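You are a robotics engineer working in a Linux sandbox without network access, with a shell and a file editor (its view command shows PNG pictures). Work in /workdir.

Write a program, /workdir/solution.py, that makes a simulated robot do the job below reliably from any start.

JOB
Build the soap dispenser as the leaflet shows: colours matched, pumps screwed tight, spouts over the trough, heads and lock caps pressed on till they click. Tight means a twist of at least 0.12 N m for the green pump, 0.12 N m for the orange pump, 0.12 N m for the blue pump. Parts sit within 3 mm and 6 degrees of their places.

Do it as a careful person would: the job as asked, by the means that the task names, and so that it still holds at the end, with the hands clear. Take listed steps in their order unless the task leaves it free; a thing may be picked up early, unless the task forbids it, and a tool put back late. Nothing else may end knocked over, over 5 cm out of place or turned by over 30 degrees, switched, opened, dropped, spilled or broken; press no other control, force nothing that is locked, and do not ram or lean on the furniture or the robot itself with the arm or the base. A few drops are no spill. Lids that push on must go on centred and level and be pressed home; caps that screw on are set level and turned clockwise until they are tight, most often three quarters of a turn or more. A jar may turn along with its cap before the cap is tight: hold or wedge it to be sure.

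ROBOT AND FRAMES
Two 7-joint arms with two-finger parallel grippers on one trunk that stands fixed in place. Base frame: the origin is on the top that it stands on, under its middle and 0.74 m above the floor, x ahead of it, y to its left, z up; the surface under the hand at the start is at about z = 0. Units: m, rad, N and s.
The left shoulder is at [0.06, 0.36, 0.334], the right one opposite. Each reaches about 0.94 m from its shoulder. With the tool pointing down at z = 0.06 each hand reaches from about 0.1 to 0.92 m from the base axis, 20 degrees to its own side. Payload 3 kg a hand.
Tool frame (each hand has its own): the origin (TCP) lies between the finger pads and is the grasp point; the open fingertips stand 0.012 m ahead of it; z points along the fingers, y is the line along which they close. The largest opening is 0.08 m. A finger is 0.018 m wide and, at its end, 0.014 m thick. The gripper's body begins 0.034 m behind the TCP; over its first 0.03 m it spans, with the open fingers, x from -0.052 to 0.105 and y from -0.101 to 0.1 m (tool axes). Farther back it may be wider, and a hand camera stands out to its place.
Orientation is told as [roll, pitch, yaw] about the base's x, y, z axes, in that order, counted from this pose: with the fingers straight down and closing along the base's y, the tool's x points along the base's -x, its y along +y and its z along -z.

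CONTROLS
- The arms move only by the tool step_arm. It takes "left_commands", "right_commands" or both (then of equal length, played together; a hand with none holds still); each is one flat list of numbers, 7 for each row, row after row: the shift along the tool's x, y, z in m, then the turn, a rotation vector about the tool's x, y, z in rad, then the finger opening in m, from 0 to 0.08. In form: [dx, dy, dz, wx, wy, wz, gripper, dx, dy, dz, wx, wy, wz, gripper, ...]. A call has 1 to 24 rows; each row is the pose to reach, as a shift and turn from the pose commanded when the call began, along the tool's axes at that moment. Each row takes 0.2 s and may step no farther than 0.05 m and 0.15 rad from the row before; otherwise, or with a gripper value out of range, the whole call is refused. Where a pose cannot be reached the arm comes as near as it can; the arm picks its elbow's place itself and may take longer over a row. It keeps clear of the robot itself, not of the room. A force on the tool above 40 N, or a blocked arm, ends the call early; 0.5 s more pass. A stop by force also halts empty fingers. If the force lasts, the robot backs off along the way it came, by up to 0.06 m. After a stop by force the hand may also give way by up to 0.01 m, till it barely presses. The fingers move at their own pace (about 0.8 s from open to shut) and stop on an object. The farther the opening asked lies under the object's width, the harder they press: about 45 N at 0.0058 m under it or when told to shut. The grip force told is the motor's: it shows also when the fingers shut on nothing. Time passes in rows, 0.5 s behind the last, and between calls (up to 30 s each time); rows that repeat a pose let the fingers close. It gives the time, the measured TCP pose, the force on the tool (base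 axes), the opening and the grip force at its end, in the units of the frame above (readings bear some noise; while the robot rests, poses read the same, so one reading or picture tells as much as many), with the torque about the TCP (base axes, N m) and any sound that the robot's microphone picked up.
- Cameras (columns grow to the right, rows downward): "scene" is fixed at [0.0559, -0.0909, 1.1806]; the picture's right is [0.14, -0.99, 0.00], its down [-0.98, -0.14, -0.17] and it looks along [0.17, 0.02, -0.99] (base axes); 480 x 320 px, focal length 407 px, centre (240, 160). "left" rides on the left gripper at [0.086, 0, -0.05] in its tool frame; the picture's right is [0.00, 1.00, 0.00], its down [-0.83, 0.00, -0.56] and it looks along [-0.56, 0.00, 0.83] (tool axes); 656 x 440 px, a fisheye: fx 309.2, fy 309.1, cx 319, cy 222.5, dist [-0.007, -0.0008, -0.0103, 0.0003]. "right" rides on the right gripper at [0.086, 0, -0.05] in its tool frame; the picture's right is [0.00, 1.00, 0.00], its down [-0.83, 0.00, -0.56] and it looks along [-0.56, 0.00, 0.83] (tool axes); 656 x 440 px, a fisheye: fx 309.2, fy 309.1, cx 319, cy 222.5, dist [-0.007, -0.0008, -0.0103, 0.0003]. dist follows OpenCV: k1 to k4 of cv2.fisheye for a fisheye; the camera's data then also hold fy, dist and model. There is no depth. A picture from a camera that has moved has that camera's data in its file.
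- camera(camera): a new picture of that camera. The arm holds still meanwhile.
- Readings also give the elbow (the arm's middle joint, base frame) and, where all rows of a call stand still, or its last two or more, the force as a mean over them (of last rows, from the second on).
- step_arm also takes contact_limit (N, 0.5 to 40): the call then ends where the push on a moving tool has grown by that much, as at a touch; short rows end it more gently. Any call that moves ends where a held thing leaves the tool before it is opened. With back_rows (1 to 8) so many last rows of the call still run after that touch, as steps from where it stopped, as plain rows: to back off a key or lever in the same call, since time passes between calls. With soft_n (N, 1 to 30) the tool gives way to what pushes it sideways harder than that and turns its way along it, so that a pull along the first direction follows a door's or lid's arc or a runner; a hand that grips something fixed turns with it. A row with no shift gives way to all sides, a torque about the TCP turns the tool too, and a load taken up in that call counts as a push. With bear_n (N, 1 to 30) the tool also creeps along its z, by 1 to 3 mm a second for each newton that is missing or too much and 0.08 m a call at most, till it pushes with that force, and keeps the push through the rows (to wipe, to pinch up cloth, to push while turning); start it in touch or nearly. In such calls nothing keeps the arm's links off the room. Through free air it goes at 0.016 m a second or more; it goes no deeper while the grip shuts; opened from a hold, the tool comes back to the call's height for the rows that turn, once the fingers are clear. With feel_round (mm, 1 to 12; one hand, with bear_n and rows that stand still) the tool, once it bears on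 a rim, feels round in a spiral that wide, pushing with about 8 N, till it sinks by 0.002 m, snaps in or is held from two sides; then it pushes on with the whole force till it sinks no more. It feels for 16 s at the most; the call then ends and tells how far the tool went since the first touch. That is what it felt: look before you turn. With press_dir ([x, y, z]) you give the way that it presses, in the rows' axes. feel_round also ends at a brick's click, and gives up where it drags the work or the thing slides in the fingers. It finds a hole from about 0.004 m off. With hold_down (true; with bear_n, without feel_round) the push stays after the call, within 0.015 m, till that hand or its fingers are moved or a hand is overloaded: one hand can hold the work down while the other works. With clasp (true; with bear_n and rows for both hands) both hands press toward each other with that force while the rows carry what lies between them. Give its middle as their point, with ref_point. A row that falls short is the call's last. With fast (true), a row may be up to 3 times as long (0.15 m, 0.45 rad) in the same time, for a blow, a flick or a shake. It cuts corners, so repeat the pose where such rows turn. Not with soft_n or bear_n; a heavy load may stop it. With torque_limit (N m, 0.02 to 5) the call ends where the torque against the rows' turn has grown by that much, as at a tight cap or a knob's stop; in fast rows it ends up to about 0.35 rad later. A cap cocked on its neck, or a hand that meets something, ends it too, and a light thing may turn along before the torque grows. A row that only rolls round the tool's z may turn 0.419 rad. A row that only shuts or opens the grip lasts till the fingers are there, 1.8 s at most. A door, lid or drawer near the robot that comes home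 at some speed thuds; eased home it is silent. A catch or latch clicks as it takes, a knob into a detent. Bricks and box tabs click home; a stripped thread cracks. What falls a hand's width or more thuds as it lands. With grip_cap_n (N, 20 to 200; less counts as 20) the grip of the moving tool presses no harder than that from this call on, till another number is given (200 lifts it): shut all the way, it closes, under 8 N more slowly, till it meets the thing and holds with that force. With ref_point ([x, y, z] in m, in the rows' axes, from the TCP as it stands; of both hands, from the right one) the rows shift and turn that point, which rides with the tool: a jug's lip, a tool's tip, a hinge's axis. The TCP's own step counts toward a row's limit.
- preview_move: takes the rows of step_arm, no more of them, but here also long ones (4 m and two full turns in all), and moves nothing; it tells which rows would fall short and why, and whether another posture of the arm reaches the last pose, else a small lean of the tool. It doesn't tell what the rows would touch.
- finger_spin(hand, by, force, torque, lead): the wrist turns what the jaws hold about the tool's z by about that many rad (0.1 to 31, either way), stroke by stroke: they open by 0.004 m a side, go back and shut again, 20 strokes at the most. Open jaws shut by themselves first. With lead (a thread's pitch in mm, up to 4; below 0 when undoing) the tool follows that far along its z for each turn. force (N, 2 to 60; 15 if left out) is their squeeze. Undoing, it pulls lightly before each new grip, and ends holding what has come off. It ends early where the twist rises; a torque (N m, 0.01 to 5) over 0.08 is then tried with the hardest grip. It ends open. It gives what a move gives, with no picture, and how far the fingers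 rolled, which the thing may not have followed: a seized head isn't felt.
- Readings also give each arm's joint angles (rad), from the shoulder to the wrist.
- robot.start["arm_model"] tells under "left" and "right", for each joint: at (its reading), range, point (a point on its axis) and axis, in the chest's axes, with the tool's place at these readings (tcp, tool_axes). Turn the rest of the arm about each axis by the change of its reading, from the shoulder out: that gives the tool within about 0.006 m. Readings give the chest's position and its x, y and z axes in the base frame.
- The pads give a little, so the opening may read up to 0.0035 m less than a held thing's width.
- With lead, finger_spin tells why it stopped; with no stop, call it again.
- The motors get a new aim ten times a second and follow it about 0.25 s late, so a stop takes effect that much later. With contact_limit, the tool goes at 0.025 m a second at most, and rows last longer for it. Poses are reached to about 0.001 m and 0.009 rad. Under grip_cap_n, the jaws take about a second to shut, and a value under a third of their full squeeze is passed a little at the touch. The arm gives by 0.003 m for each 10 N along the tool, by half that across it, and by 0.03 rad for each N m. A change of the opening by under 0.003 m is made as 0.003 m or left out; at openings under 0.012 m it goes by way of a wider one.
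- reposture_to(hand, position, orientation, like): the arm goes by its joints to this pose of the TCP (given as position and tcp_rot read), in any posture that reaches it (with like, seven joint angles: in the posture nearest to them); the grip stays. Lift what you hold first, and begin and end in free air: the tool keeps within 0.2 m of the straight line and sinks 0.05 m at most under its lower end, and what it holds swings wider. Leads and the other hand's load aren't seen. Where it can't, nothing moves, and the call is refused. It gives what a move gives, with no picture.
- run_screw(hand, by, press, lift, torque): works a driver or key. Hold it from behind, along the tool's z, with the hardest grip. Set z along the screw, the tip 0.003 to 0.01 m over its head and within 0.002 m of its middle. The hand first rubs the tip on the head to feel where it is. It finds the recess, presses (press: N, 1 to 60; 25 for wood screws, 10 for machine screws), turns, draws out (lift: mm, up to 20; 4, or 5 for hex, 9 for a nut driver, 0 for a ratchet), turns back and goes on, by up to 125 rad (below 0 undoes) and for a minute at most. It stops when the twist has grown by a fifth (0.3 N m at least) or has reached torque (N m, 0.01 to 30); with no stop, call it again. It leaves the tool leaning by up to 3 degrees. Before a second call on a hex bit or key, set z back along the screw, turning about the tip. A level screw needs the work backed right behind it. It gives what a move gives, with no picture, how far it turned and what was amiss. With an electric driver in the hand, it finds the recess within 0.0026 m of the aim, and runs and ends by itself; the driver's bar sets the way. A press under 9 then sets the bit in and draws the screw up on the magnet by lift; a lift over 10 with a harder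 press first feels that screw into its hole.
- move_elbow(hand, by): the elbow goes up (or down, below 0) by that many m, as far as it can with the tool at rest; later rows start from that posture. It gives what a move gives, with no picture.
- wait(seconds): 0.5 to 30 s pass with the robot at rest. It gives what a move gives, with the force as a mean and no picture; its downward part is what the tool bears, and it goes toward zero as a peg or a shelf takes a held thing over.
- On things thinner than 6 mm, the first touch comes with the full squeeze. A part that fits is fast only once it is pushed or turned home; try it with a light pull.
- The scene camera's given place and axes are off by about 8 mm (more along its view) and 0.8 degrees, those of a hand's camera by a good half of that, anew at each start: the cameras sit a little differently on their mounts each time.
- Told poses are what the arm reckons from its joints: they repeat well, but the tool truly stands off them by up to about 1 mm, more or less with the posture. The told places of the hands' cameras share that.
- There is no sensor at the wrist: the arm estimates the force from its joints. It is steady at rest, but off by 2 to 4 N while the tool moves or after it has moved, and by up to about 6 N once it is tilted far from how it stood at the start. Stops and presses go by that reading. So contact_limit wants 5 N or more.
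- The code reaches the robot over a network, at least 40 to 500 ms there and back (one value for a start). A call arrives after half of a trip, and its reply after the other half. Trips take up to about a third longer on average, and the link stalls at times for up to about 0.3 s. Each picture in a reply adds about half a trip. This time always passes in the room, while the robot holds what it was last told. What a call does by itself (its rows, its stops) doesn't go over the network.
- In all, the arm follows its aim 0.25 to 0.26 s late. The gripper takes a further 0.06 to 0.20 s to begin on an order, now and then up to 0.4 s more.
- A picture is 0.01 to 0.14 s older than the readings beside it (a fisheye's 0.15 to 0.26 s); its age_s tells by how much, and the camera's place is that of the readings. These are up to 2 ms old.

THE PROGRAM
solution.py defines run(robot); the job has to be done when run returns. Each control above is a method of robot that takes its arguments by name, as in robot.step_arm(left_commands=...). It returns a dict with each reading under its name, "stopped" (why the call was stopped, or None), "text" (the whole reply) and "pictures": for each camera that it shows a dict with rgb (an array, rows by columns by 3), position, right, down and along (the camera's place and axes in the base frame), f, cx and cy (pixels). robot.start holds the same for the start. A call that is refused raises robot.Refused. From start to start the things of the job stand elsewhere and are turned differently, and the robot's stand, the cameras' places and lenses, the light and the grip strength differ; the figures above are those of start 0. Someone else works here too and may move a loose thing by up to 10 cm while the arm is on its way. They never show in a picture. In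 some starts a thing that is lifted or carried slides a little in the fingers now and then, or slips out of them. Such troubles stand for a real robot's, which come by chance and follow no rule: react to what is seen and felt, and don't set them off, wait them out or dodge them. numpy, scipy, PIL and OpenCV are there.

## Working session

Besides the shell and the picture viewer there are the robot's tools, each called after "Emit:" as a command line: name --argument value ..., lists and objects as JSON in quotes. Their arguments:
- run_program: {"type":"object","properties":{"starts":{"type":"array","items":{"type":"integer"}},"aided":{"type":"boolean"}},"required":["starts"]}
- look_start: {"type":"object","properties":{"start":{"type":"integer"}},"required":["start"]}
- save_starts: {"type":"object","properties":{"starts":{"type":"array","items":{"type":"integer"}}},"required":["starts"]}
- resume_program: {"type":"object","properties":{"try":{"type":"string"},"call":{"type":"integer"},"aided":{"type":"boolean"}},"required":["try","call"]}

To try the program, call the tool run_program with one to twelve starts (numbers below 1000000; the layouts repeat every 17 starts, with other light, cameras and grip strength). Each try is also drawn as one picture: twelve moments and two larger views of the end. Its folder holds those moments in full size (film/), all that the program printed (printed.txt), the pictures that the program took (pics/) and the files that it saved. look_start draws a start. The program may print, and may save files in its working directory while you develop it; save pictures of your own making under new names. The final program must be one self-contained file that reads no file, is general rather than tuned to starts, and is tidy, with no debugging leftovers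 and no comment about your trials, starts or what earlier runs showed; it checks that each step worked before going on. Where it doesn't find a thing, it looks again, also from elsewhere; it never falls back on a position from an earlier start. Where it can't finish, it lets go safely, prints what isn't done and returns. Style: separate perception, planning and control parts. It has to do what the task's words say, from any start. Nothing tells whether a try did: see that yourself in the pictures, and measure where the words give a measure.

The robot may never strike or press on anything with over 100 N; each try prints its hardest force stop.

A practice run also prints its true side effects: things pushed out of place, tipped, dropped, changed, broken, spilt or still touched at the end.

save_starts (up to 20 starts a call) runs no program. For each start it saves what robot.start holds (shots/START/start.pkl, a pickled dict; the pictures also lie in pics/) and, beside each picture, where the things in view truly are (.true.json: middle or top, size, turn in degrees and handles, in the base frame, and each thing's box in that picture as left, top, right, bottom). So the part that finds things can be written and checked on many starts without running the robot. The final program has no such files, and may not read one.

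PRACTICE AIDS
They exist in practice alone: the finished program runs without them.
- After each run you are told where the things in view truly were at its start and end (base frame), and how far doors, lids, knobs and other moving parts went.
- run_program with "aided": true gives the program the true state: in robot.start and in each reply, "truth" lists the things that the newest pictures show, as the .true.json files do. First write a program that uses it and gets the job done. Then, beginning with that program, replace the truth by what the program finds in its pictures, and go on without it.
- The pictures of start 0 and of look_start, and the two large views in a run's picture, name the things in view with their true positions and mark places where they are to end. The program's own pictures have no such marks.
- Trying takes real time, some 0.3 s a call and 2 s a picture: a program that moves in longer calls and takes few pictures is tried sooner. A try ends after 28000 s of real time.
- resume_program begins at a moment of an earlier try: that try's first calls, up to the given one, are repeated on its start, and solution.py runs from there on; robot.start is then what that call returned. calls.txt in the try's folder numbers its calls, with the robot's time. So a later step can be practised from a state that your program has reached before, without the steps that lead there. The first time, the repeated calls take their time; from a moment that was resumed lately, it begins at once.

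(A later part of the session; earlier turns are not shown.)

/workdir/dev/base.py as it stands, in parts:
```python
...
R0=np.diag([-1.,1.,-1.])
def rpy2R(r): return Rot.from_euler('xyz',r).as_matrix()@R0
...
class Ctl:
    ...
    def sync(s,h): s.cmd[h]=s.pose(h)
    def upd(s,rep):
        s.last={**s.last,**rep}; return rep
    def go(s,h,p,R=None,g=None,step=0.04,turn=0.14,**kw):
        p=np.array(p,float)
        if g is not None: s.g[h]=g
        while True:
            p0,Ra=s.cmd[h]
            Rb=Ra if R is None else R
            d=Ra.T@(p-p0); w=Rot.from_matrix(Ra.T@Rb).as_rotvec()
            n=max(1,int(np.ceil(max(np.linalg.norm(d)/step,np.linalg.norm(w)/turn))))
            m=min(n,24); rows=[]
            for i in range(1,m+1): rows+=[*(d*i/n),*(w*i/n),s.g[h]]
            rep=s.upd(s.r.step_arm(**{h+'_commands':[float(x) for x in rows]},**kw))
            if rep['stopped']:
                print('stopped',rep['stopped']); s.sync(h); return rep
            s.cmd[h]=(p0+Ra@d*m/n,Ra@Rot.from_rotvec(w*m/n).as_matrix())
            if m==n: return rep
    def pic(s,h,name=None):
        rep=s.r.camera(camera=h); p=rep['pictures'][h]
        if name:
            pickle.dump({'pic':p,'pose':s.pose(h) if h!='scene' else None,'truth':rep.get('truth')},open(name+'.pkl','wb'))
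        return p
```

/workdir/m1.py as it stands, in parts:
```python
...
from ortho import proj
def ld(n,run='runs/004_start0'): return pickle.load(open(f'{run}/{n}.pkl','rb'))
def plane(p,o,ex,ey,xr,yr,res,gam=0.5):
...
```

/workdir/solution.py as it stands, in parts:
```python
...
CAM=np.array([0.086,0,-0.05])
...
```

View /workdir/pics/a.png

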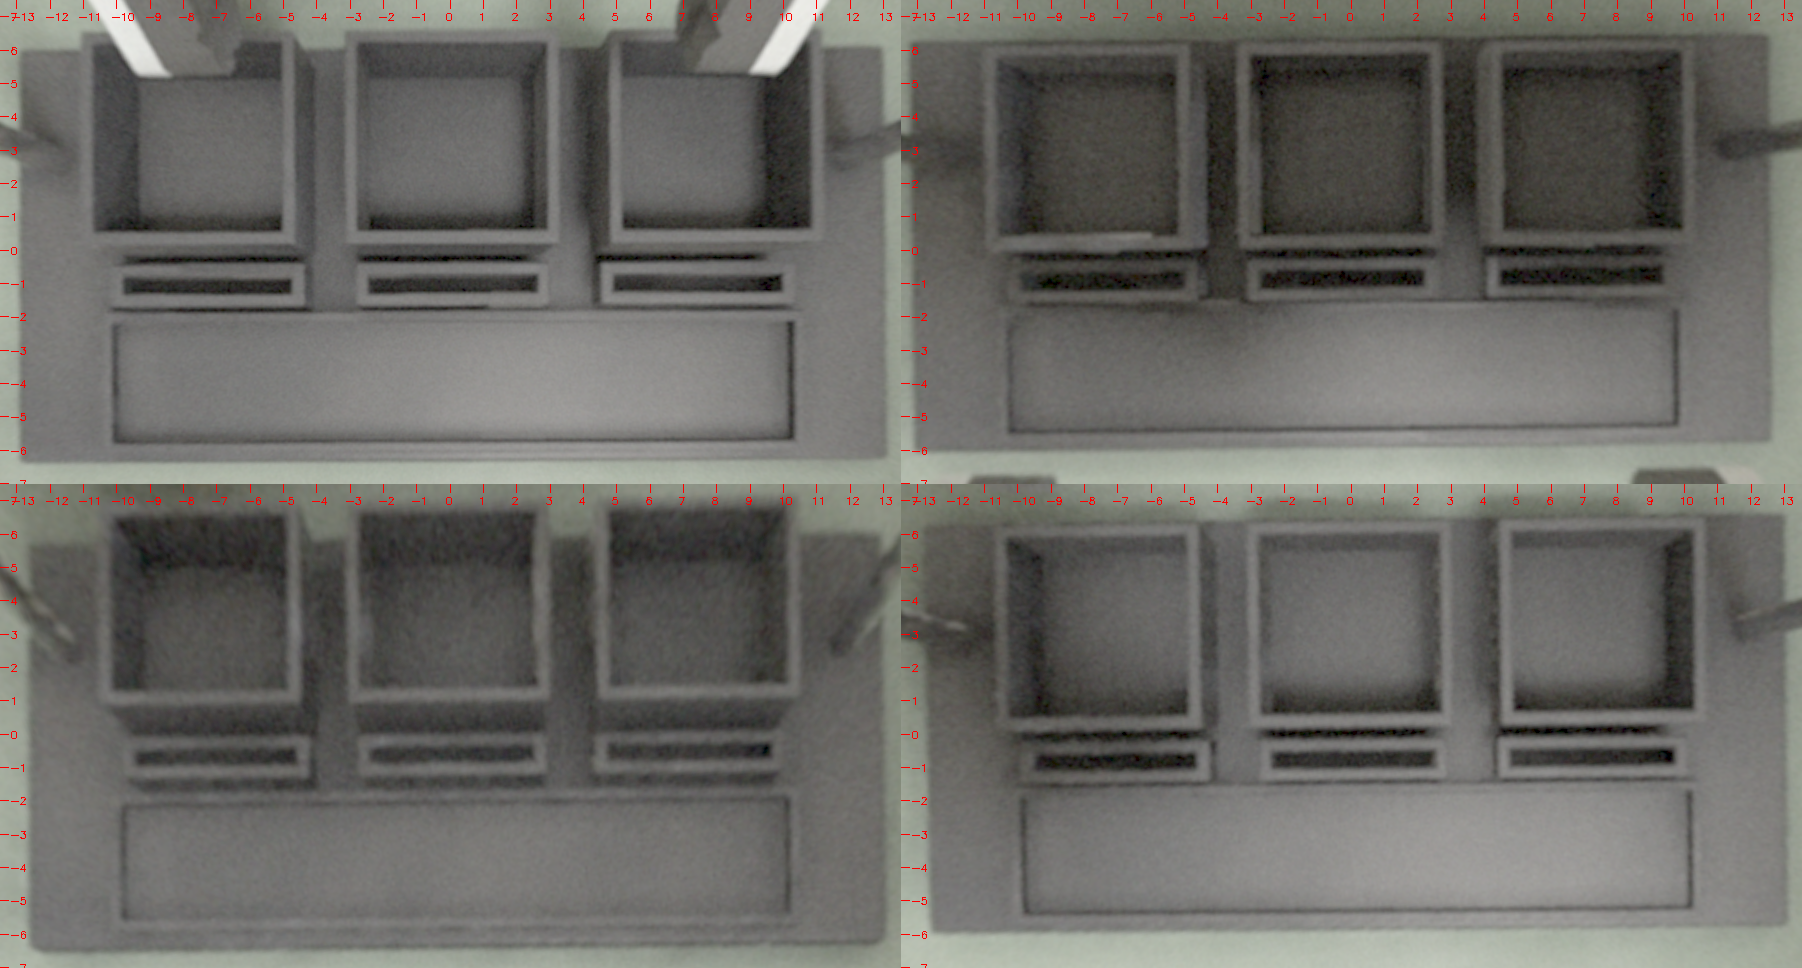

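```bash
cd /workdir; python3 - <<'E'
import pickle,numpy as np,sys
sys.path.insert(0,'dev')
from base import *
np.set_printoptions(precision=4,suppress=True,linewidth=150)
for i in (0,1,2,3,9):
  s=pickle.load(open(f'shots/{i}/start.pkl','rb'))
  for h in('left','right'):
    p=s['pictures'][h]; R=rpy2R(s[h+'_tcp_rot'])
    print(i,h,R.T@(p['position']-s[h+'_position']),R.T@p['right'],R.T@p['along'])
ims=[]
for i in range(12):
    s=pickle.load(open(f'shots/{i}/start.pkl','rb'))
    im=s['pictures']['left']['rgb'][270:,60:580].copy(); im[50,:]=255; im[:,140]=255; im[:,360]=255; ims.append(im)
cv2.imwrite('pics/a.png',np.vstack([np.hstack(ims[i:i+3]) for i in range(0,12,3)])[...,::-1])
E
```

```text
0 left [ 0.0862 -0.0003 -0.049 ] [0.002  1.     0.0014] [-0.5618  0.      0.8272]
0 right [ 0.086  -0.0002 -0.0497] [0.002  1.     0.0019] [-0.5627 -0.0005  0.8267]
1 left [ 0.0859 -0.0006 -0.0497] [0.0011 1.     0.0005] [-0.5636  0.0002  0.826 ]
1 right [ 0.086   0.0003 -0.0499] [0.0003 1.     0.0003] [-0.563  -0.0001  0.8264]
2 left [ 0.0821  0.0001 -0.0429] [-0.0013  1.      0.0013] [-0.5614 -0.0018  0.8276]
2 right [ 0.0863 -0.0004 -0.0493] [-0.0009  1.      0.0011] [-0.5627 -0.0014  0.8267]
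3 left [ 0.0863 -0.0002 -0.0497] [ 0.0019  1.     -0.0008] [-0.5631  0.0017  0.8264]
3 right [ 0.0856 -0.0004 -0.05  ] [ 0.001   1.     -0.0007] [-0.5622  0.0012  0.827 ]
9 left [ 0.0859 -0.0004 -0.0497] [-0.0006  1.     -0.0009] [-0.5628  0.0005  0.8266]
9 right [ 0.0855  0.0002 -0.0497] [-0.0005  1.     -0.0003] [-0.5622  0.      0.827 ]
```

View /workdir/pics/a.png

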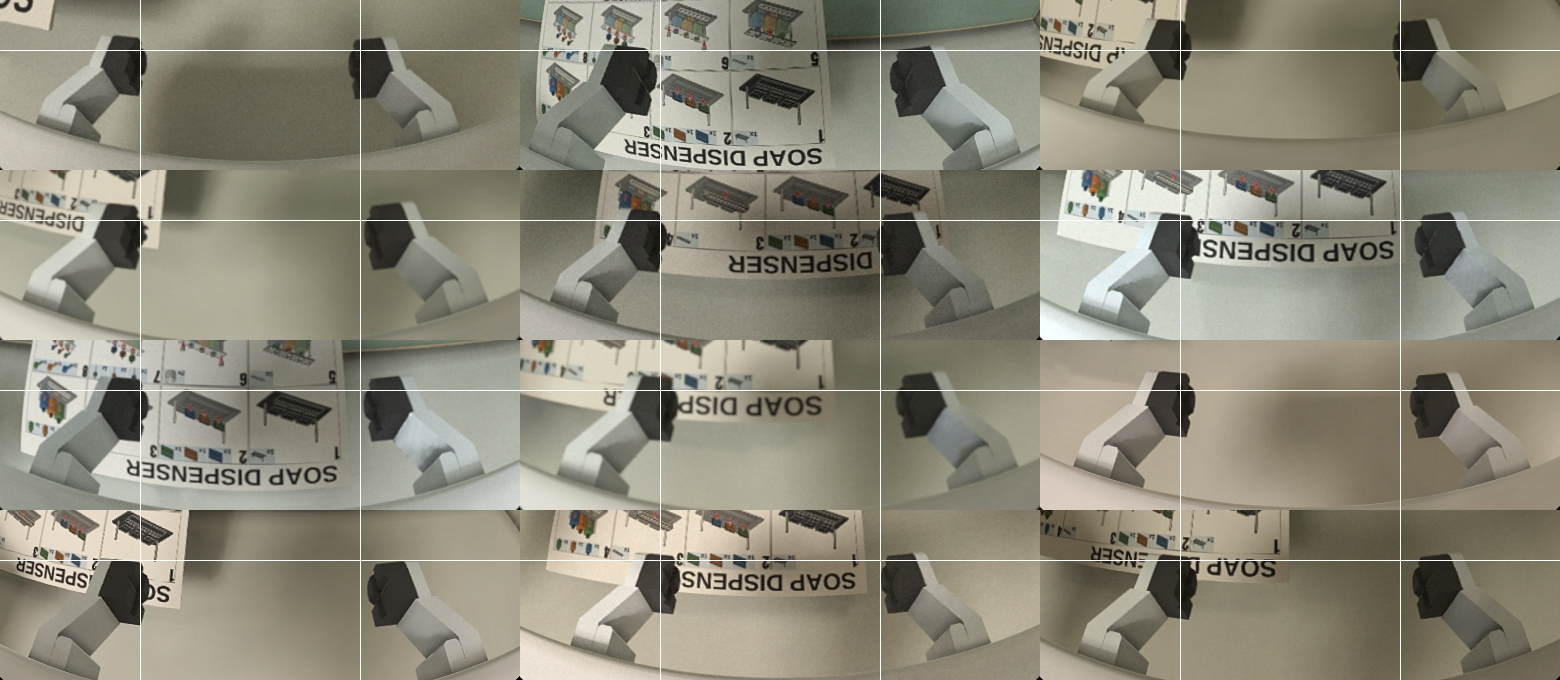

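```bash
mkdir -p /workdir/src; cd /workdir; cat > src/a_geom.py <<'E'
"""Builds the three-bottle soap dispenser of the leaflet with two arms and their hand cameras.

Parts of the program: geometry, shapes of the kit, perception, planning, control, and the job itself.
All lengths are in metres, all poses are 4 x 4 matrices in the base frame unless said otherwise.
"""
import itertools
import math

import cv2
import numpy as np
from scipy import ndimage
from scipy.spatial.transform import Rotation

HANDS = ("left", "right")
COLOURS = ("green", "orange", "blue")
MM = 0.001


# ======================================================================================
# Geometry
# ======================================================================================

def pose(shift=(0, 0, 0), turn=(0, 0, 0)):
    """Pose from a shift and a rotation vector."""
    matrix = np.eye(4)
    matrix[:3, :3] = cv2.Rodrigues(np.array(turn, float))[0]
    matrix[:3, 3] = shift
    return matrix


def planar(x=0.0, y=0.0, z=0.0, yaw=0.0):
    return pose((x, y, z), (0, 0, yaw))


def inverse(matrix):
    result = np.eye(4)
    result[:3, :3] = matrix[:3, :3].T
    result[:3, 3] = -matrix[:3, :3].T @ matrix[:3, 3]
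    return result


def apply(matrix, points):
    return np.asarray(points) @ matrix[:3, :3].T + matrix[:3, 3]


def shifted(matrix, shift):
    result = matrix.copy()
    result[:3, 3] += shift
    return result


def raised(matrix, height):
    return shifted(matrix, (0, 0, height))


def turn_of(matrix):
    return Rotation.from_matrix(matrix[:3, :3]).as_rotvec()


def yaw_of(matrix):
    return math.atan2(matrix[1, 0], matrix[0, 0])


def tilt_of(matrix):
    return math.acos(min(1.0, matrix[2, 2]))


def wrap(angle, period=2 * math.pi):
    return (angle + period / 2) % period - period / 2


def distance(a, b):
    return float(np.linalg.norm(a[:3, 3] - b[:3, 3]))


def angle_between(a, b):
    return math.acos(max(-1.0, min(1.0, (np.sum(a[:3, :3] * b[:3, :3]) - 1) / 2)))


def blend(a, b, share):
    """Pose that lies the given share of the straight way from a to b."""
    result = a @ pose(turn=share * turn_of(inverse(a) @ b))
    result[:3, 3] = a[:3, 3] + share * (b[:3, 3] - a[:3, 3])
    return result


def unit(vectors):
    return vectors / (np.linalg.norm(vectors, axis=-1, keepdims=True) + 1e-12)


TOOL_DOWN = pose(turn=(0, math.pi, 0))


E
cat > src/b_shape.py <<'E'
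class Shape:
    """A rigid thing made of boxes and upright cylinders, with the edges that show in a picture."""

    def __init__(self, spacing=0.003):
        self.spacing = spacing
        self.boxes = []        # (centre, half size, material)
        self.cylinders = []    # (x, y, radius, low, high, material)
        self.holes = []        # (x, y, radius, low): bores that run upward from low
        self.points = np.zeros((0, 3))
        self.tangents = np.zeros((0, 3))

    def line(self, a, b):
        a, b = np.array(a, float), np.array(b, float)
        count = max(1, round(np.linalg.norm(b - a) / self.spacing))
        share = (np.arange(count)[:, None] + 0.5) / count
        self._add(a + share * (b - a), np.tile(unit(b - a), (count, 1)))

    def circle(self, x, y, z, radius):
        count = max(12, round(2 * math.pi * radius / self.spacing))
        angles = np.arange(count) * 2 * math.pi / count
        cos, sin, zero = np.cos(angles), np.sin(angles), np.zeros(count)
        self._add(np.c_[x + radius * cos, y + radius * sin, zero + z], np.c_[-sin, cos, zero])

    def rectangle(self, x, y, z, length, width):
        corners = [(x + i * length / 2, y + j * width / 2, z) for i, j in ((1, 1), (-1, 1), (-1, -1), (1, -1))]
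        for a, b in zip(corners, corners[1:] + corners[:1]):
            self.line(a, b)
        return corners

    def _add(self, points, tangents):
        self.points = np.vstack([self.points, points])
        self.tangents = np.vstack([self.tangents, tangents])

    def solid(self, x, y, low, high, length, width, material):
        self.boxes.append((np.array([x, y, (low + high) / 2]), np.array([length, width, high - low]) / 2, material))

    def box(self, x, y, low, high, length, width, material):
        self.solid(x, y, low, high, length, width, material)
        for a, b in zip(self.rectangle(x, y, low, length, width), self.rectangle(x, y, high, length, width)):
            self.line(a, b)

    def frame(self, x, y, low, high, length, width, wall, material):
        """Four walls round an opening of the given length and width."""
        for side in (-1, 1):
            self.solid(x + side * (length + wall) / 2, y, low, high, wall, width + 2 * wall, material)
            self.solid(x, y + side * (width + wall) / 2, low, high, length, wall, material)
        self.rectangle(x, y, high, length, width)
        self.rectangle(x, y, high, length + 2 * wall, width + 2 * wall)

    def cylinder(self, x, y, low, high, radius, material, rims=(True, True)):
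        self.cylinders.append((x, y, radius, low, high, material))
        for z, shown in zip((low, high), rims):
            if shown:
                self.circle(x, y, z, radius)

    def edges(self, eye):
        """Edge points and their tangents as seen from eye, the flanks of the cylinders included."""
        points, tangents = [self.points], [self.tangents]
        for x, y, radius, low, high, _ in self.cylinders:
            away = math.hypot(eye[0] - x, eye[1] - y)
            if away > 1.3 * radius:
                count = max(1, round((high - low) / self.spacing))
                heights = low + (np.arange(count) + 0.5) * (high - low) / count
                for side in (-1, 1):
                    angle = math.atan2(eye[1] - y, eye[0] - x) + side * math.acos(radius / away)
                    foot = (x + radius * math.cos(angle), y + radius * math.sin(angle))
                    points.append(np.c_[np.tile(foot, (count, 1)), heights])
                    tangents.append(np.tile((0.0, 0.0, 1.0), (count, 1)))
        return np.vstack(points), np.vstack(tangents)

    def cast(self, eye, rays):
        """Depth, upward share of the normal and material of the first surface that each ray meets."""
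        rays = np.where(np.abs(rays) < 1e-9, 1e-9, rays)
        depth = np.full(len(rays), np.inf)
        upward = np.zeros(len(rays))
        material = np.full(len(rays), -1)

        def take(near, far, on_top, stuff):
            hit = (near < far) & (near > 0) & (near < depth)
            depth[hit], upward[hit], material[hit] = near[hit], on_top[hit], stuff

        def within_circle(x, y, radius):
            dx, dy = eye[0] - x, eye[1] - y
            a = rays[:, 0] ** 2 + rays[:, 1] ** 2
            b = dx * rays[:, 0] + dy * rays[:, 1]
            square = b * b - a * (dx * dx + dy * dy - radius * radius)
            root = np.sqrt(np.maximum(square, 0))
            return np.where(square > 0, (-b - root) / a, np.inf), np.where(square > 0, (-b + root) / a, -np.inf)

        bores = [(*within_circle(x, y, radius), (low - eye[2]) / rays[:, 2]) for x, y, radius, low in self.holes]

        def take_bored(near, far, on_top, stuff):
            for enter, leave, floor in bores:
                leave = np.minimum(leave, np.where(floor > 0, floor, np.inf))
                inside = (enter < near) & (near < leave)
                near, on_top = np.where(inside, leave, near), on_top & ~inside
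            take(near, far, on_top, stuff)

        for centre, half, stuff in self.boxes:
            a, b = (centre - half - eye) / rays, (centre + half - eye) / rays
            enter = np.minimum(a, b)
            near = enter.max(1)
            take_bored(near, np.maximum(a, b).min(1), enter[:, 2] >= near, stuff)
        for x, y, radius, low, high, stuff in self.cylinders:
            enter, leave = within_circle(x, y, radius)
            a, b = (low - eye[2]) / rays[:, 2], (high - eye[2]) / rays[:, 2]
            top = np.minimum(a, b)
            take_bored(np.maximum(enter, top), np.minimum(leave, np.maximum(a, b)), top >= enter, stuff)
        return depth, upward, material


E
cat > dimfit.py <<'E'
# dev tool: fit pose, mount error and dimensions with plain gradient edges
import pickle,numpy as np,cv2
exec(open('src/a_geom.py').read()); exec(open('src/b_shape.py').read())
np.set_printoptions(precision=4,suppress=True,linewidth=170)
class V:
    def __init__(s,run,n,hand):
        d=pickle.load(open(f'{run}/{n}.pkl','rb')); p=d['pic']; s.p=p; s.name=n; s.hand=hand; s.truth=d.get('truth')
        T=np.eye(4); T[:3,:3]=Rotation.from_matrix(np.c_[p['right'],p['down'],p['along']]).as_matrix(); T[:3,3]=p['position']; s.told=T
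        s.tool=np.eye(4); s.tool[:3,3],s.tool[:3,:3]=d['pose']
        s.img=cv2.GaussianBlur(np.sqrt(p['rgb'].astype(np.float32)+4)*16,(0,0),0.6)
    def cam(s,m): return s.told@pose(m[:3],m[3:6])
    def proj(s,C):
        p=s.p; r=np.hypot(C[:,0],C[:,1])+1e-12; th=np.arctan2(r,C[:,2]); k=p['dist']; t2=th*th
        td=th*(1+t2*(k[0]+t2*(k[1]+t2*(k[2]+t2*k[3]))))
        return np.c_[p['f']*td*C[:,0]/r+p['cx'],p['fy']*td*C[:,1]/r+p['cy']]
FING=Shape()
for sg in(-1,1):
    FING.solid(0,sg*0.047,-0.012,0.016,0.026,0.024,0); FING.solid(0,sg*0.058,-0.04,-0.006,0.03,0.036,0)
FING.solid(0,0,-0.08,-0.031,0.05,0.22,0)
def measure(v,shape,T,m,R,polar=True):
    cam=v.cam(m); A=inverse(cam)@T; eye=inverse(A)[:3,3]
    P,Tn=shape.edges(eye); ray=P-eye; dist=np.linalg.norm(ray,axis=1); ray/=dist[:,None]
    side=unit(np.cross(ray,Tn)); e=1.0/309
    da,ua,ma=shape.cast(eye,ray+side*e); db,ub,mb=shape.cast(eye,ray-side*e)
    vis=(np.minimum(da,db)>dist-0.004)&(np.minimum(np.abs(da-dist),np.abs(db-dist))<0.006)
    with np.errstate(invalid='ignore'): vis&=(ua!=ub)|(np.abs(da-db)>0.004)|(ma!=mb)
    B=inverse(v.tool)@T; vis&=np.isinf(FING.cast(apply(B,eye),ray@B[:3,:3].T)[0])
    uv=v.proj(apply(A,P)); tt=unit(v.proj(apply(A,P+Tn*1e-4))-uv); n=np.c_[-tt[:,1],tt[:,0]]
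    n*=np.sign(np.sum((v.proj(apply(A,P+side*1e-4))-uv)*n,1))[:,None]
    vis&=(np.hypot(uv[:,0]-319,uv[:,1]-222)<315)&(uv[:,1]>4)&(uv[:,1]<435)&(np.linalg.norm(np.cross(ray,Tn),axis=1)>0.25)
    s=np.arange(-R-1,R+1.01,0.5); prof=0
    for o in(-1.5,0,1.5):
        q=uv[:,None]+s[None,:,None]*n[:,None]+o*tt[:,None]
        prof=prof+cv2.remap(v.img,q[...,0].astype('f'),q[...,1].astype('f'),1)/3
    g=prof[:,2:]-prof[:,:-2]; s=s[1:-1]; mag=np.linalg.norm(g,axis=2)
    sil=np.isinf(da)|np.isinf(db)
    if polar:
        want=np.where(sil,0,np.where(ua!=ub,ua-ub,np.sign(db-da)*ua))
        mag=np.where((want!=0)[:,None],np.maximum(0,g.sum(2)*want[:,None])/1.73,mag)
    pk=(mag[:,1:-1]>=mag[:,2:])&(mag[:,1:-1]>mag[:,:-2]); sc=pk*np.minimum(mag[:,1:-1],15+0.2*mag[:,1:-1])*np.exp(-0.5*(s[1:-1]/(0.7*R))**2)
    k=sc.argmax(1)+1; i=np.arange(len(k)); a,b,c=mag[i,k-1],mag[i,k],mag[i,k+1]
    off=s[k]+0.25*(a-c)/np.minimum(a-2*b+c,-1e-6); ok=vis&(sc.max(1)>0)&(b>2.0)
    return dict(v=v,ok=ok,vis=vis,eye=eye,n=n[ok],tg=(uv+off[:,None]*n)[ok],w=np.minimum(b[ok]/8,1),uv=uv)
def fit(make,dims,free,T,views,mounts,dof,cal,Rs,polar=True,prior=3e-3):
    dims=dict(dims); base=make(dims)
    def mk(d):
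        sh=make(d); return sh
    for R in Rs:
        sh=make(dims); ms=[measure(v,sh,T,mounts[v.hand],R,polar) for v in views]
        hs=sorted({v.hand for v in views}) if cal else []
        def res(sh,T,mo): return np.concatenate([np.sum((m['v'].proj(apply(inverse(m['v'].cam(mo[m['v'].hand]))@T,sh.edges(m['eye'])[0][m['ok']]))-m['tg'])*m['n'],1) for m in ms])
        r=res(sh,T,mounts); J=[]; h=1e-6
        for k in dof: d=np.zeros(6); d[k]=h; J.append((res(sh,T@pose(d[:3],d[3:]),mounts)-r)/h)
        for hd in hs:
            for k in range(6): mo={a:b.copy() for a,b in mounts.items()}; mo[hd][k]+=h; J.append((res(sh,T,mo)-r)/h)
        for k in free:
            for hh in (h,-h):
                try: J.append((res(make({**dims,k:dims[k]+hh*1000}),T,mounts)-r)/hh); break
                except IndexError: pass
        J=np.array(J).T; w0=np.concatenate([m['w'] for m in ms]); x=np.zeros(J.shape[1])
        for _ in range(8):
            w=w0/(1+((r+J@x)/(0.2*R+0.1))**2); H=J.T@(J*w[:,None])+np.eye(len(x))/prior**2*0.2; x=-np.linalg.solve(H,J.T@(w*r))
        d=np.zeros(6); d[list(dof)]=x[:len(dof)]; T=T@pose(d[:3],d[3:]); i=len(dof)
        for hd in hs: mounts[hd]=mounts[hd]+x[i:i+6]; i+=6
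        for k in free: dims[k]+=x[i]*1000; i+=1
    print('n',len(r),'med',np.median(np.abs(r+J@x)).round(3),'pos',T[:3,3],'yaw',round(np.degrees(yaw_of(T)),2),'tilt',round(np.degrees(tilt_of(T)),2),{k:round(float(dims[k]),2) for k in free})
    return T,dims,ms
def overlay(ms,size=(640,440),cols=3,name='pics/a.png',pad=12,dots=True):
    ims=[]
    for m in ms:
        uv=m['uv'][m['vis']]
        if not len(uv): continue
        lo,hi=uv.min(0)-pad,uv.max(0)+pad; sc=min(size[0]/(hi-lo)[0],size[1]/(hi-lo)[1]); c=(lo+hi)/2
        M=np.array([[-sc,0,size[0]/2+sc*c[0]],[0,-sc,size[1]/2+sc*c[1]]])
        im=cv2.warpAffine(m['v'].p['rgb'],M,size,flags=cv2.INTER_CUBIC); im=(255*(im/255.)**0.65).astype(np.uint8)
        if dots:
          for q in uv@M[:,:2].T+M[:,2]: cv2.circle(im,(int(q[0]*16),int(q[1]*16)),14,(255,0,60),-1,cv2.LINE_AA,4)
        cv2.putText(im,m['v'].name,(3,14),0,0.5,(255,255,0)); ims.append(im)
    while len(ims)%cols: ims.append(ims[0]*0)
    cv2.imwrite(name,np.vstack([np.hstack(ims[i:i+cols]) for i in range(0,len(ims),cols)])[...,::-1])
def stand(d):
    d={k:v*MM for k,v in d.items()}; s=Shape(0.004); b=d['base']
    s.box(0,0,0,b,d['L'],d['W'],0)
    for x in(-d['pitch'],0,d['pitch']):
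        s.frame(x,d['py'],b,d['ph'],d['pi'],d['pi'],d['pw'],0)
        s.frame(x,d['sy'],b,d['sh'],d['sl'],d['si'],d['sw'],0)
    s.frame(0,d['ty'],b,d['th'],d['tl'],d['ti'],d['tw'],0)
    for x in(-d['px'],d['px']): s.cylinder(x,d['py'],b,d['top'],d['pr'],1,(False,True))
    return s
SD=dict(base=6,L=252.3,W=121,pitch=70,py=30,ph=25,pi=48.5,pw=3,sy=-8.5,sh=16,sl=46.5,si=5.5,sw=3,ty=-36,th=10,tl=192,ti=34,tw=3,px=114,top=107,pr=3.5)
E
cat > f1.py <<'E'
from dimfit import *
vs=[V('runs/004_start0',f's{i}','right') for i in range(10)]
mo={'right':np.zeros(6)}
def base(d):
    s=Shape(0.004); s.box(0,0,0,0.006,0.252,0.121,0)
    for x in(-.07,0,.07): s.solid(x,0.03,0.006,0.025,0.055,0.055,0)
    return s
T=planar(0.287,-0.115,0,np.radians(-98))
T,_,ms=fit(base,{},[],T,vs,mo,(0,1,5),True,[16,12,8,5,3,2],False,0.02); print(mo)
T,d,ms=fit(stand,SD,[k for k in SD if k not in('L',)],T,vs,mo,(0,1,5),True,[3,3,3,2,2,2,1.5,1.5,1.5]); print(mo)
overlay([ms[i] for i in(1,4,8,9)],(900,560),2)
E
time python3 f1.py
```

```text
n 1523 med 0.537 pos [ 0.2872 -0.1143  0.    ] yaw -94.07 tilt 0.0 {}
{'right': array([-0.0028, -0.0007,  0.0046, -0.0122,  0.0222, -0.0588])}
n 7037 med 0.493 pos [ 0.287  -0.1144  0.    ] yaw -95.95 tilt 0.0 {'base': 8.49, 'W': 120.51, 'pitch': 66.38, 'py': 26.61, 'ph': 29.01, 'pi': 47.79, 'pw': 3.02, 'sy': -9.8, 'sh': 19.11, 'sl': 45.07, 'si': 4.33, 'sw': 3.58, 'ty': -36.53, 'th': 12.25, 'tl': 194.1, 'ti': 35.12, 'tw': 2.06, 'px': 113.03, 'top': 106.27, 'pr': 3.15}
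{'right': array([-0.0002, -0.0008,  0.002 , -0.0149,  0.0104, -0.0279])}
real	0m3.011s
user	0m3.765s
sys	0m0.163s
```

View /workdir/pics/a.png

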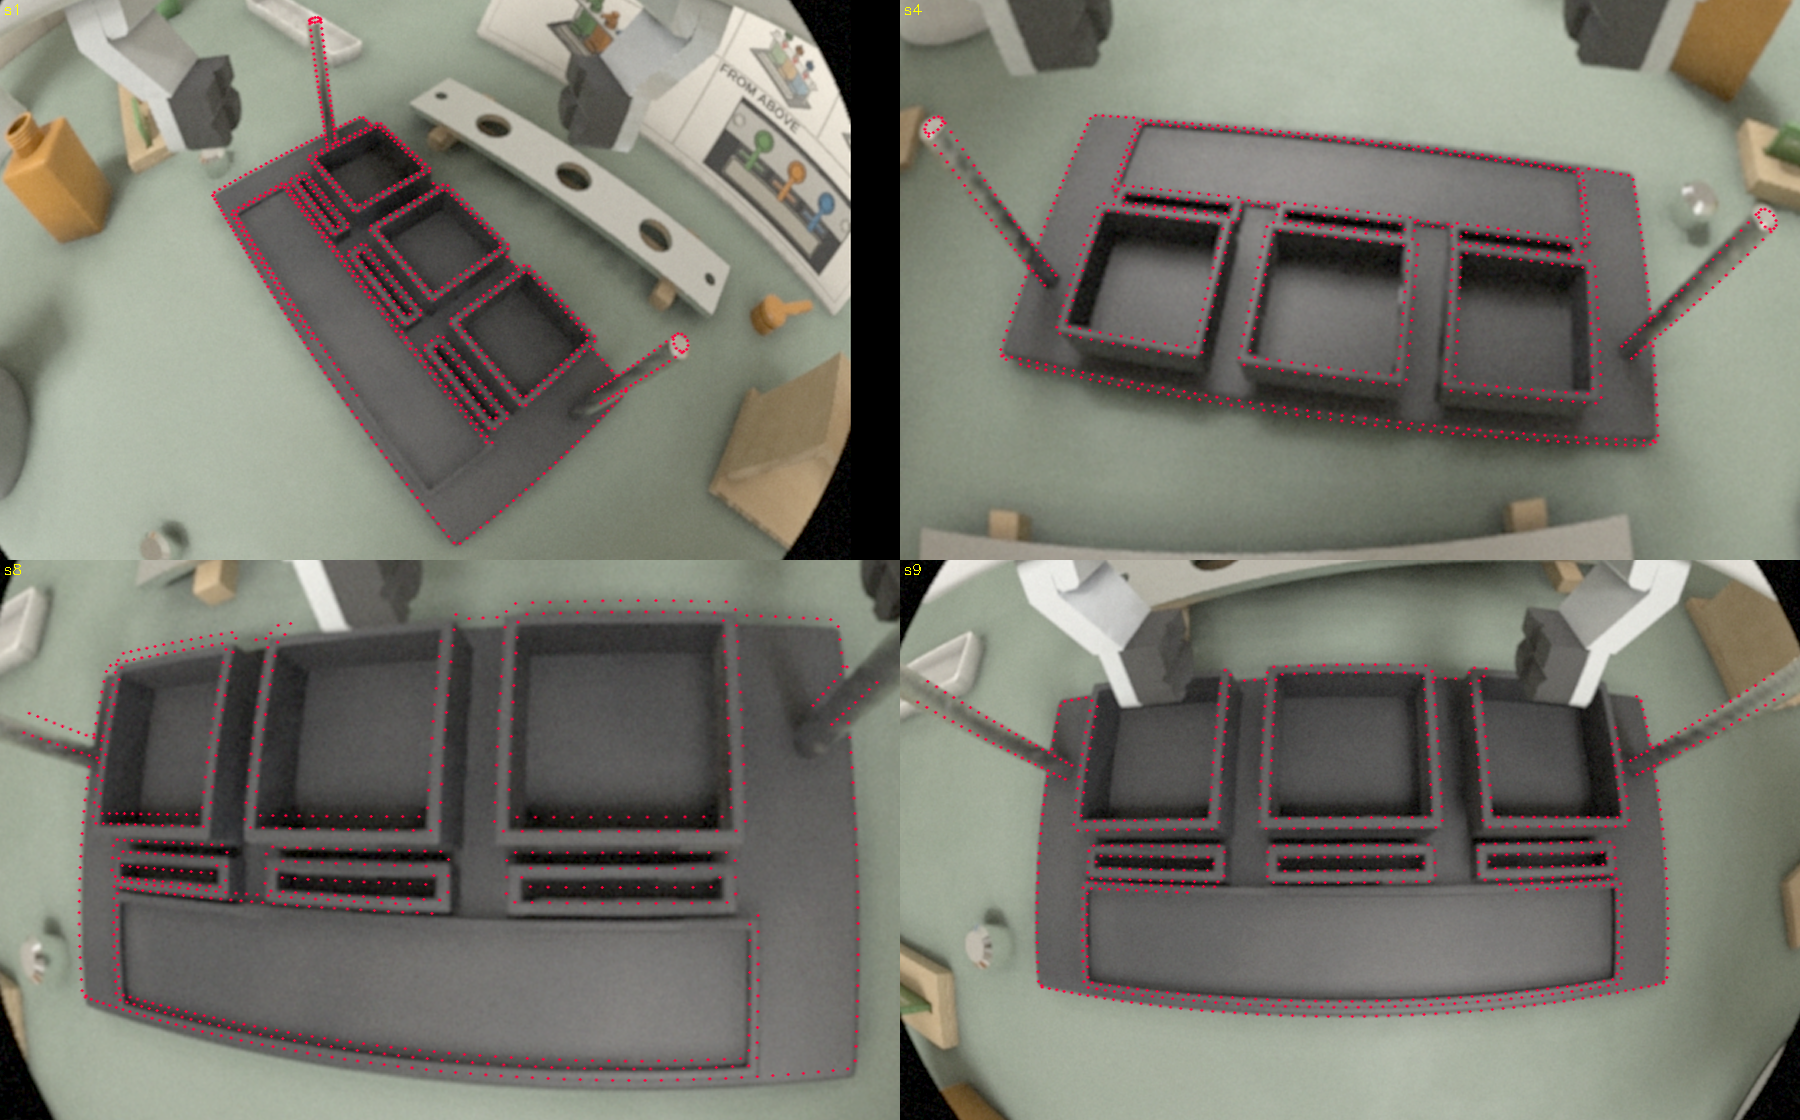

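```bash
cd /workdir; cat > f1.py <<'E'
from dimfit import *
vs=[V('runs/004_start0',f's{i}','right') for i in range(10)]
for v in vs: print(v.name,[(t['centre'],t['yaw']) for t in v.truth if 'stand' in t['name']],(inverse(v.tool)@v.told)[:3,3],v.p['age_s'])
vs=vs[:8]
mo={'right':np.zeros(6)}
def base(d):
    s=Shape(0.004); s.box(0,0,0,0.008,0.252,0.121,0)
    for x in(-.066,0,.066): s.solid(x,0.028,0.006,0.028,0.055,0.055,0)
    return s
T=planar(0.287,-0.115,0,np.radians(-98))
T,_,ms=fit(base,{},[],T,vs,mo,(0,1),True,[16,12,8,5,3,2],False,0.02); print(mo)
SD.update(base=8,pitch=66,ph=28,py=28,sh=18,th=12)
T,d,ms=fit(stand,SD,[k for k in SD if k not in('L',)],T,vs,mo,(0,1),True,[3,3,3,2,2,2,1.5,1.5,1.5]); print(mo)
T,d,ms=fit(stand,d,[k for k in SD if k not in('L',)],T,vs,mo,(0,1,2,5),True,[2,2,1.5,1.5,1.5]); print(mo)
for v in vs: fit(stand,d,[],T,[v],mo,range(6),False,[2,2,1.5])
E
time python3 f1.py
```

```text
s0 [([0.287, -0.115, 0.054], -98.0)] [ 0.0855 -0.0002 -0.0505] 0.237
s1 [([0.287, -0.115, 0.054], -98.0)] [ 0.0862  0.     -0.05  ] 0.22
s2 [([0.287, -0.115, 0.054], -98.0)] [ 0.0864 -0.0002 -0.0497] 0.216
s3 [([0.287, -0.115, 0.054], -98.0)] [ 0.0863  0.0002 -0.0496] 0.242
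s4 [([0.287, -0.115, 0.054], -98.0)] [ 0.0864  0.0001 -0.0498] 0.224
s5 [([0.287, -0.115, 0.054], -98.0)] [ 0.0865 -0.0001 -0.0494] 0.222
s6 [([0.287, -0.115, 0.054], -98.0)] [ 0.0859 -0.0005 -0.0501] 0.224
s7 [([0.287, -0.115, 0.054], -98.0)] [ 0.0859  0.0003 -0.0501] 0.216
s8 [([0.287, -0.115, 0.054], -98.0)] [ 0.0856 -0.0001 -0.0504] 0.224
s9 [([0.287, -0.115, 0.054], -98.0)] [ 0.0855 -0.0001 -0.0502] 0.219
n 1275 med 0.52 pos [ 0.2865 -0.1146  0.    ] yaw -98.0 tilt 0.0 {}
{'right': array([ 0.0036,  0.0008,  0.0024, -0.0087, -0.0036,  0.0058])}
n 6136 med 0.406 pos [ 0.2868 -0.1147  0.    ] yaw -98.0 tilt 0.0 {'base': 9.07, 'W': 120.27, 'pitch': 66.17, 'py': 26.46, 'ph': 29.99, 'pi': 47.29, 'pw': 3.22, 'sy': -9.6, 'sh': 20.06, 'sl': 45.03, 'si': 4.5, 'sw': 3.43, 'ty': -36.81, 'th': 14.31, 'tl': 192.44, 'ti': 34.33, 'tw': 2.49, 'px': 113.0, 'top': 106.77, 'pr': 3.62}
{'right': array([ 0.0022,  0.001 ,  0.0014, -0.0089,  0.0003,  0.0083])}
n 6171 med 0.394 pos [ 0.2867 -0.1147  0.0027] yaw -98.05 tilt 0.0 {'base': 6.24, 'W': 120.56, 'pitch': 66.13, 'py': 26.56, 'ph': 27.36, 'pi': 47.27, 'pw': 3.21, 'sy': -9.47, 'sh': 17.45, 'sl': 45.0, 'si': 4.49, 'sw': 3.43, 'ty': -36.67, 'th': 11.72, 'tl': 192.27, 'ti': 34.29, 'tw': 2.5, 'px': 112.96, 'top': 104.08, 'pr': 3.61}
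{'right': array([ 0.0023,  0.0009,  0.0014, -0.0096,  0.0003,  0.009 ])}
n 893 med 0.252 pos [ 0.2865 -0.1137  0.0037] yaw -97.96 tilt 0.22 {}
n 834 med 0.243 pos [ 0.2867 -0.1151  0.0027] yaw -98.26 tilt 0.35 {}
n 853 med 0.255 pos [ 0.2868 -0.1147  0.0025] yaw -98.28 tilt 0.22 {}
n 643 med 0.304 pos [ 0.2864 -0.1148  0.0025] yaw -98.23 tilt 0.08 {}
n 690 med 0.278 pos [ 0.2864 -0.1149  0.0026] yaw -98.15 tilt 0.12 {}
n 846 med 0.327 pos [ 0.2866 -0.1147  0.0029] yaw -97.93 tilt 0.27 {}
n 807 med 0.256 pos [ 0.2873 -0.1137  0.003 ] yaw -97.9 tilt 0.13 {}
n 814 med 0.228 pos [ 0.2866 -0.1141  0.0027] yaw -97.88 tilt 0.4 {}
real	0m3.163s
user	0m4.774s
sys	0m0.047s
```

```bash
cd /workdir
python3 - <<'E'
s=open('/workdir/dev/base.py').read()
s=s.replace("""            if rep['stopped']:
                print('stopped',rep['stopped']); s.sync(h); return rep""","""            if rep['stopped'] or 'out of reach' in rep['text']:
                print('stopped',rep['stopped'],[l for l in rep['text'].split('\\n') if 'reach' in l]); s.sync(h); return rep""")
s=s.replace("rep=s.r.camera(camera=h); p=","time.sleep(0.8); rep=s.r.camera(camera=h); s.upd(rep); s.keys=list(rep); p=")
s+='''CAM=np.array([0.086,0,-0.05]); ALONG=np.array([-0.5627,0,0.8267])
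def look(c,h,tgt,dist,yaw=0,pitch=0,name=None,roll=0,via=None):
    R=Rot.from_euler('z',yaw).as_matrix()@rpy2R([roll,pitch,0])
    p=np.array(tgt)-R@(ALONG*dist+CAM)
    if via: 
        q=c.cmd[h][0].copy(); q[2]=max(q[2],via); c.go(h,q)
        q=p.copy(); q[2]=max(q[2],via); c.go(h,q,R)
    rep=c.go(h,p,R)
    return c.pic(h,name)
'''
open('/workdir/dev/base.py','w').write(s)
E
cat > dev/e5.py <<'E'
def run(robot):
    c=Ctl(robot)
    c.go('left',[0.6776,0.1223,0.38]); c.go('left',[0.42,0.45,0.38])
    h='right'
    c.go(h,[0.40,-0.15,0.33])
    S=np.array([0.287,-0.115,0.01]); k=0
    for dy,yaw,pitch,d in((0,0,0.2,0.24),(0.12,0,0.4,0.24),(-0.08,0,0.5,0.24),(0,0.8,0.2,0.24),(0,1.57,0.2,0.24),(0.08,1.57,0.5,0.23),(0,2.3,0.1,0.24),(0,3.0,0.1,0.24),(0,3.0,-0.2,0.28),(0,1.57,-0.2,0.3),(0,0,0.55,0.2),(0,-1.2,0.2,0.25)):
        look(c,h,S+[0.03,dy,0],d,yaw,pitch,f's{k}');k+=1
    print(c.keys)
    look(c,h,S+[0.0,0,0],0.15,-0.14,0.45,f's{k}',via=0.16);k+=1
    def series(n,tgt,lst,via):
        for k,(yaw,pitch,d) in enumerate(lst): look(c,h,tgt,d,yaw,pitch,f'{n}{k}',via=via)
    series('r',[0.42,-0.141,0.015],((0,0.5,0.2),(0,0.0,0.24),(1.57,0.2,0.24)),0.17)
    series('p',[0.369,-0.431,0.10],((0,0.5,0.13),(0,0.1,0.15),(1.57,0.2,0.16),(3.0,0,0.14),(3.0,-0.4,0.15),(3.0,-0.7,0.2)),0.2)
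    series('h',[0.466,-0.326,0.01],((3.0,0.0,0.22),(1.57,0.3,0.2),(0,0.4,0.2)),0.2)
    series('c',[0.261,0.046,0.01],((0,0.5,0.17),(0,0.0,0.21),(1.57,0.1,0.21)),0.17)
    series('b',[0.157,0.097,0.09],((0.0,0.5,0.15),(1.0,0.0,0.17),(2.57,-0.1,0.17),(2.57,-0.5,0.16)),0.2)
    series('n',[0.251,0.191,0.025],((0,0.4,0.17),(1.35,0.2,0.17),(2.9,0,0.15),(2.9,-0.35,0.15)),0.2)
    series('t',[0.419,0.169,0.01],((3.0,-0.3,0.17),(1.5,0.0,0.17),(0,0.5,0.14),(0,-0.2,0.16)),0.16)
    c.go(h,[0.42,0.0,0.3],R0)
    for g in(0.08,0.04,0.0):
        c.go(h,[0.42,0.0,0.3],R0,g); robot.wait(seconds=1); c.pic(h,f'f{int(g*100)}')
    c.go(h,[0.42,-0.2,0.3],R0,0.08)
    for k,(p,y) in enumerate((([0.08,-0.02,0.3],1.57),([0.2,-0.05,0.3],2.6),([0.3,-0.1,0.3],3.0))):
        if k: r=c.go(h,p,Rot.from_euler('z',y).as_matrix()@rpy2R([0,-0.3,0])); c.pic(h,f'pole{k}')
    r=c.go(h,[0.42,-0.3,0.3],R0); print(r['clock'],r['right_joint angles'])
    for q3 in(0.6,0.0):
      for like in([-q3,-0.3,q3,2.4,0,1.0,0],):
        r=robot.reposture_to(hand=h,position=[0.42,-0.3,0.3],orientation=[0,0,0],like=like); print(r['clock'],like,r['right_joint angles'],r['right_position'])
    r=robot.reposture_to(hand=h,position=[0.45,0.0,0.3],orientation=[0,0,1.0],like=[0.7,0,0,2,0,1,0]); print(r['text'][r['text'].find('right_pos'):],r['clock'])
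    r=robot.move_elbow(hand=h,by=-0.05); print(r['clock'],r['right_joint angles'],r['right_elbow'],r['right_position'])
E
cat dev/base.py dev/e5.py > solution.py
```

```text
(no output)
```

Emit:
run_program --starts '[0]' --aided true

```text
start 0: the program ran to its end; ended at 225 s after 159 calls; force stops 0; side effects: none; picture: runs/009_start0/film.png
truly, at the start (base frame, m): dispenser stand middle [0.287, -0.115, 0.054], turned -98.0 degrees; green square bottle middle [0.342, 0.374, 0.051], turned -97.0 degrees; green name plate middle [0.235, 0.123, 0.022], turned -103.0 degrees; orange square bottle middle [0.157, 0.097, 0.051], turned 57.0 degrees; orange name plate middle [0.251, 0.191, 0.022], turned -103.0 degrees; blue square bottle middle [0.544, 0.278, 0.051], turned 27.0 degrees; blue name plate middle [0.267, 0.259, 0.022], turned -103.0 degrees; lock bar middle [0.42, -0.141, 0.015], turned -87.0 degrees; drip trough middle [0.419, 0.169, 0.009], turned -95.0 degrees; green pump middle [0.377, -0.501, 0.076], turned -84.0 degrees; green pump head middle [0.209, -0.626, 0.01], turned -15.0 degrees; orange pump middle [0.362, -0.362, 0.076], turned -84.0 degrees; orange pump head middle [0.466, -0.326, 0.01], turned 48.0 degrees; blue pump middle [0.369, -0.431, 0.076], turned -84.0 degrees; blue pump head middle [0.193, -0.505, 0.009], turned -110.0 degrees; lock cap middle [0.261, 0.046, 0.01], turned 110.0 degrees
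truly, at the end (base frame, m): dispenser stand middle [0.287, -0.115, 0.054], turned -98.0 degrees; green square bottle middle [0.342, 0.374, 0.051], turned -97.0 degrees; green name plate middle [0.235, 0.123, 0.022], turned -103.0 degrees; orange square bottle middle [0.157, 0.097, 0.051], turned 57.0 degrees; orange name plate middle [0.251, 0.191, 0.022], turned -103.0 degrees; blue square bottle middle [0.544, 0.278, 0.051], turned 27.0 degrees; blue name plate middle [0.267, 0.259, 0.022], turned -103.0 degrees; lock bar middle [0.42, -0.141, 0.015], turned -87.0 degrees; drip trough middle [0.419, 0.169, 0.009], turned -95.0 degrees; green pump middle [0.377, -0.501, 0.076], turned -84.0 degrees; orange pump middle [0.362, -0.362, 0.076], turned -84.0 degrees; orange pump head middle [0.466, -0.326, 0.01], turned 48.0 degrees; blue pump middle [0.369, -0.431, 0.076], turned -84.0 degrees; blue pump head middle [0.193, -0.505, 0.009], turned -110.0 degrees; lock cap middle [0.261, 0.046, 0.01], turned 110.0 degrees; lock cap middle [0.096, -0.141, 0.01], turned -138.0 degrees
['stopped', 'text', 'taken', 'truth', 'pictures']
217.6 [-0.007, -0.541, 0.166, 2.686, 0.103, 0.993, 0.086]
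218.8 [-0.6, -0.3, 0.6, 2.4, 0, 1.0, 0] [-0.29, -0.588, 0.442, 2.676, 0.281, 1.025, -0.065] [0.4199, -0.3003, 0.3001]
220.0 [-0.0, -0.3, 0.0, 2.4, 0, 1.0, 0] [-0.105, -0.553, 0.262, 2.681, 0.162, 1.002, 0.033] [0.4199, -0.3004, 0.3002]
right_position: [0.4499, 0.0004, 0.2995]
right_tcp_rot: [0.0, 0.005, 1.0]
right_contact_force: [1.3, 0.2, 1.4]
right_torque: [0.09, 0.05, 0.04]
right_gripper_width: 0.0798
right_gripper_force: 0.1
right_joint angles: [0.859, -0.012, -0.112, 2.169, -0.003, 0.99, -0.251]
right_elbow: [0.1181, -0.3072, 0.6511]
chest position: [0.0002, -0.0001, 0.3342]
chest axes: [[1.0, 0.0001, 0.0], [-0.0001, 1.0, 0.0], [0.0, 0.0, 1.0]] 222.4
225.3 [2.374, -0.592, -1.477, 2.135, -0.649, 1.159, 0.213] [0.239, -0.4192, 0.601] [0.45, -0.0001, 0.3003]
```

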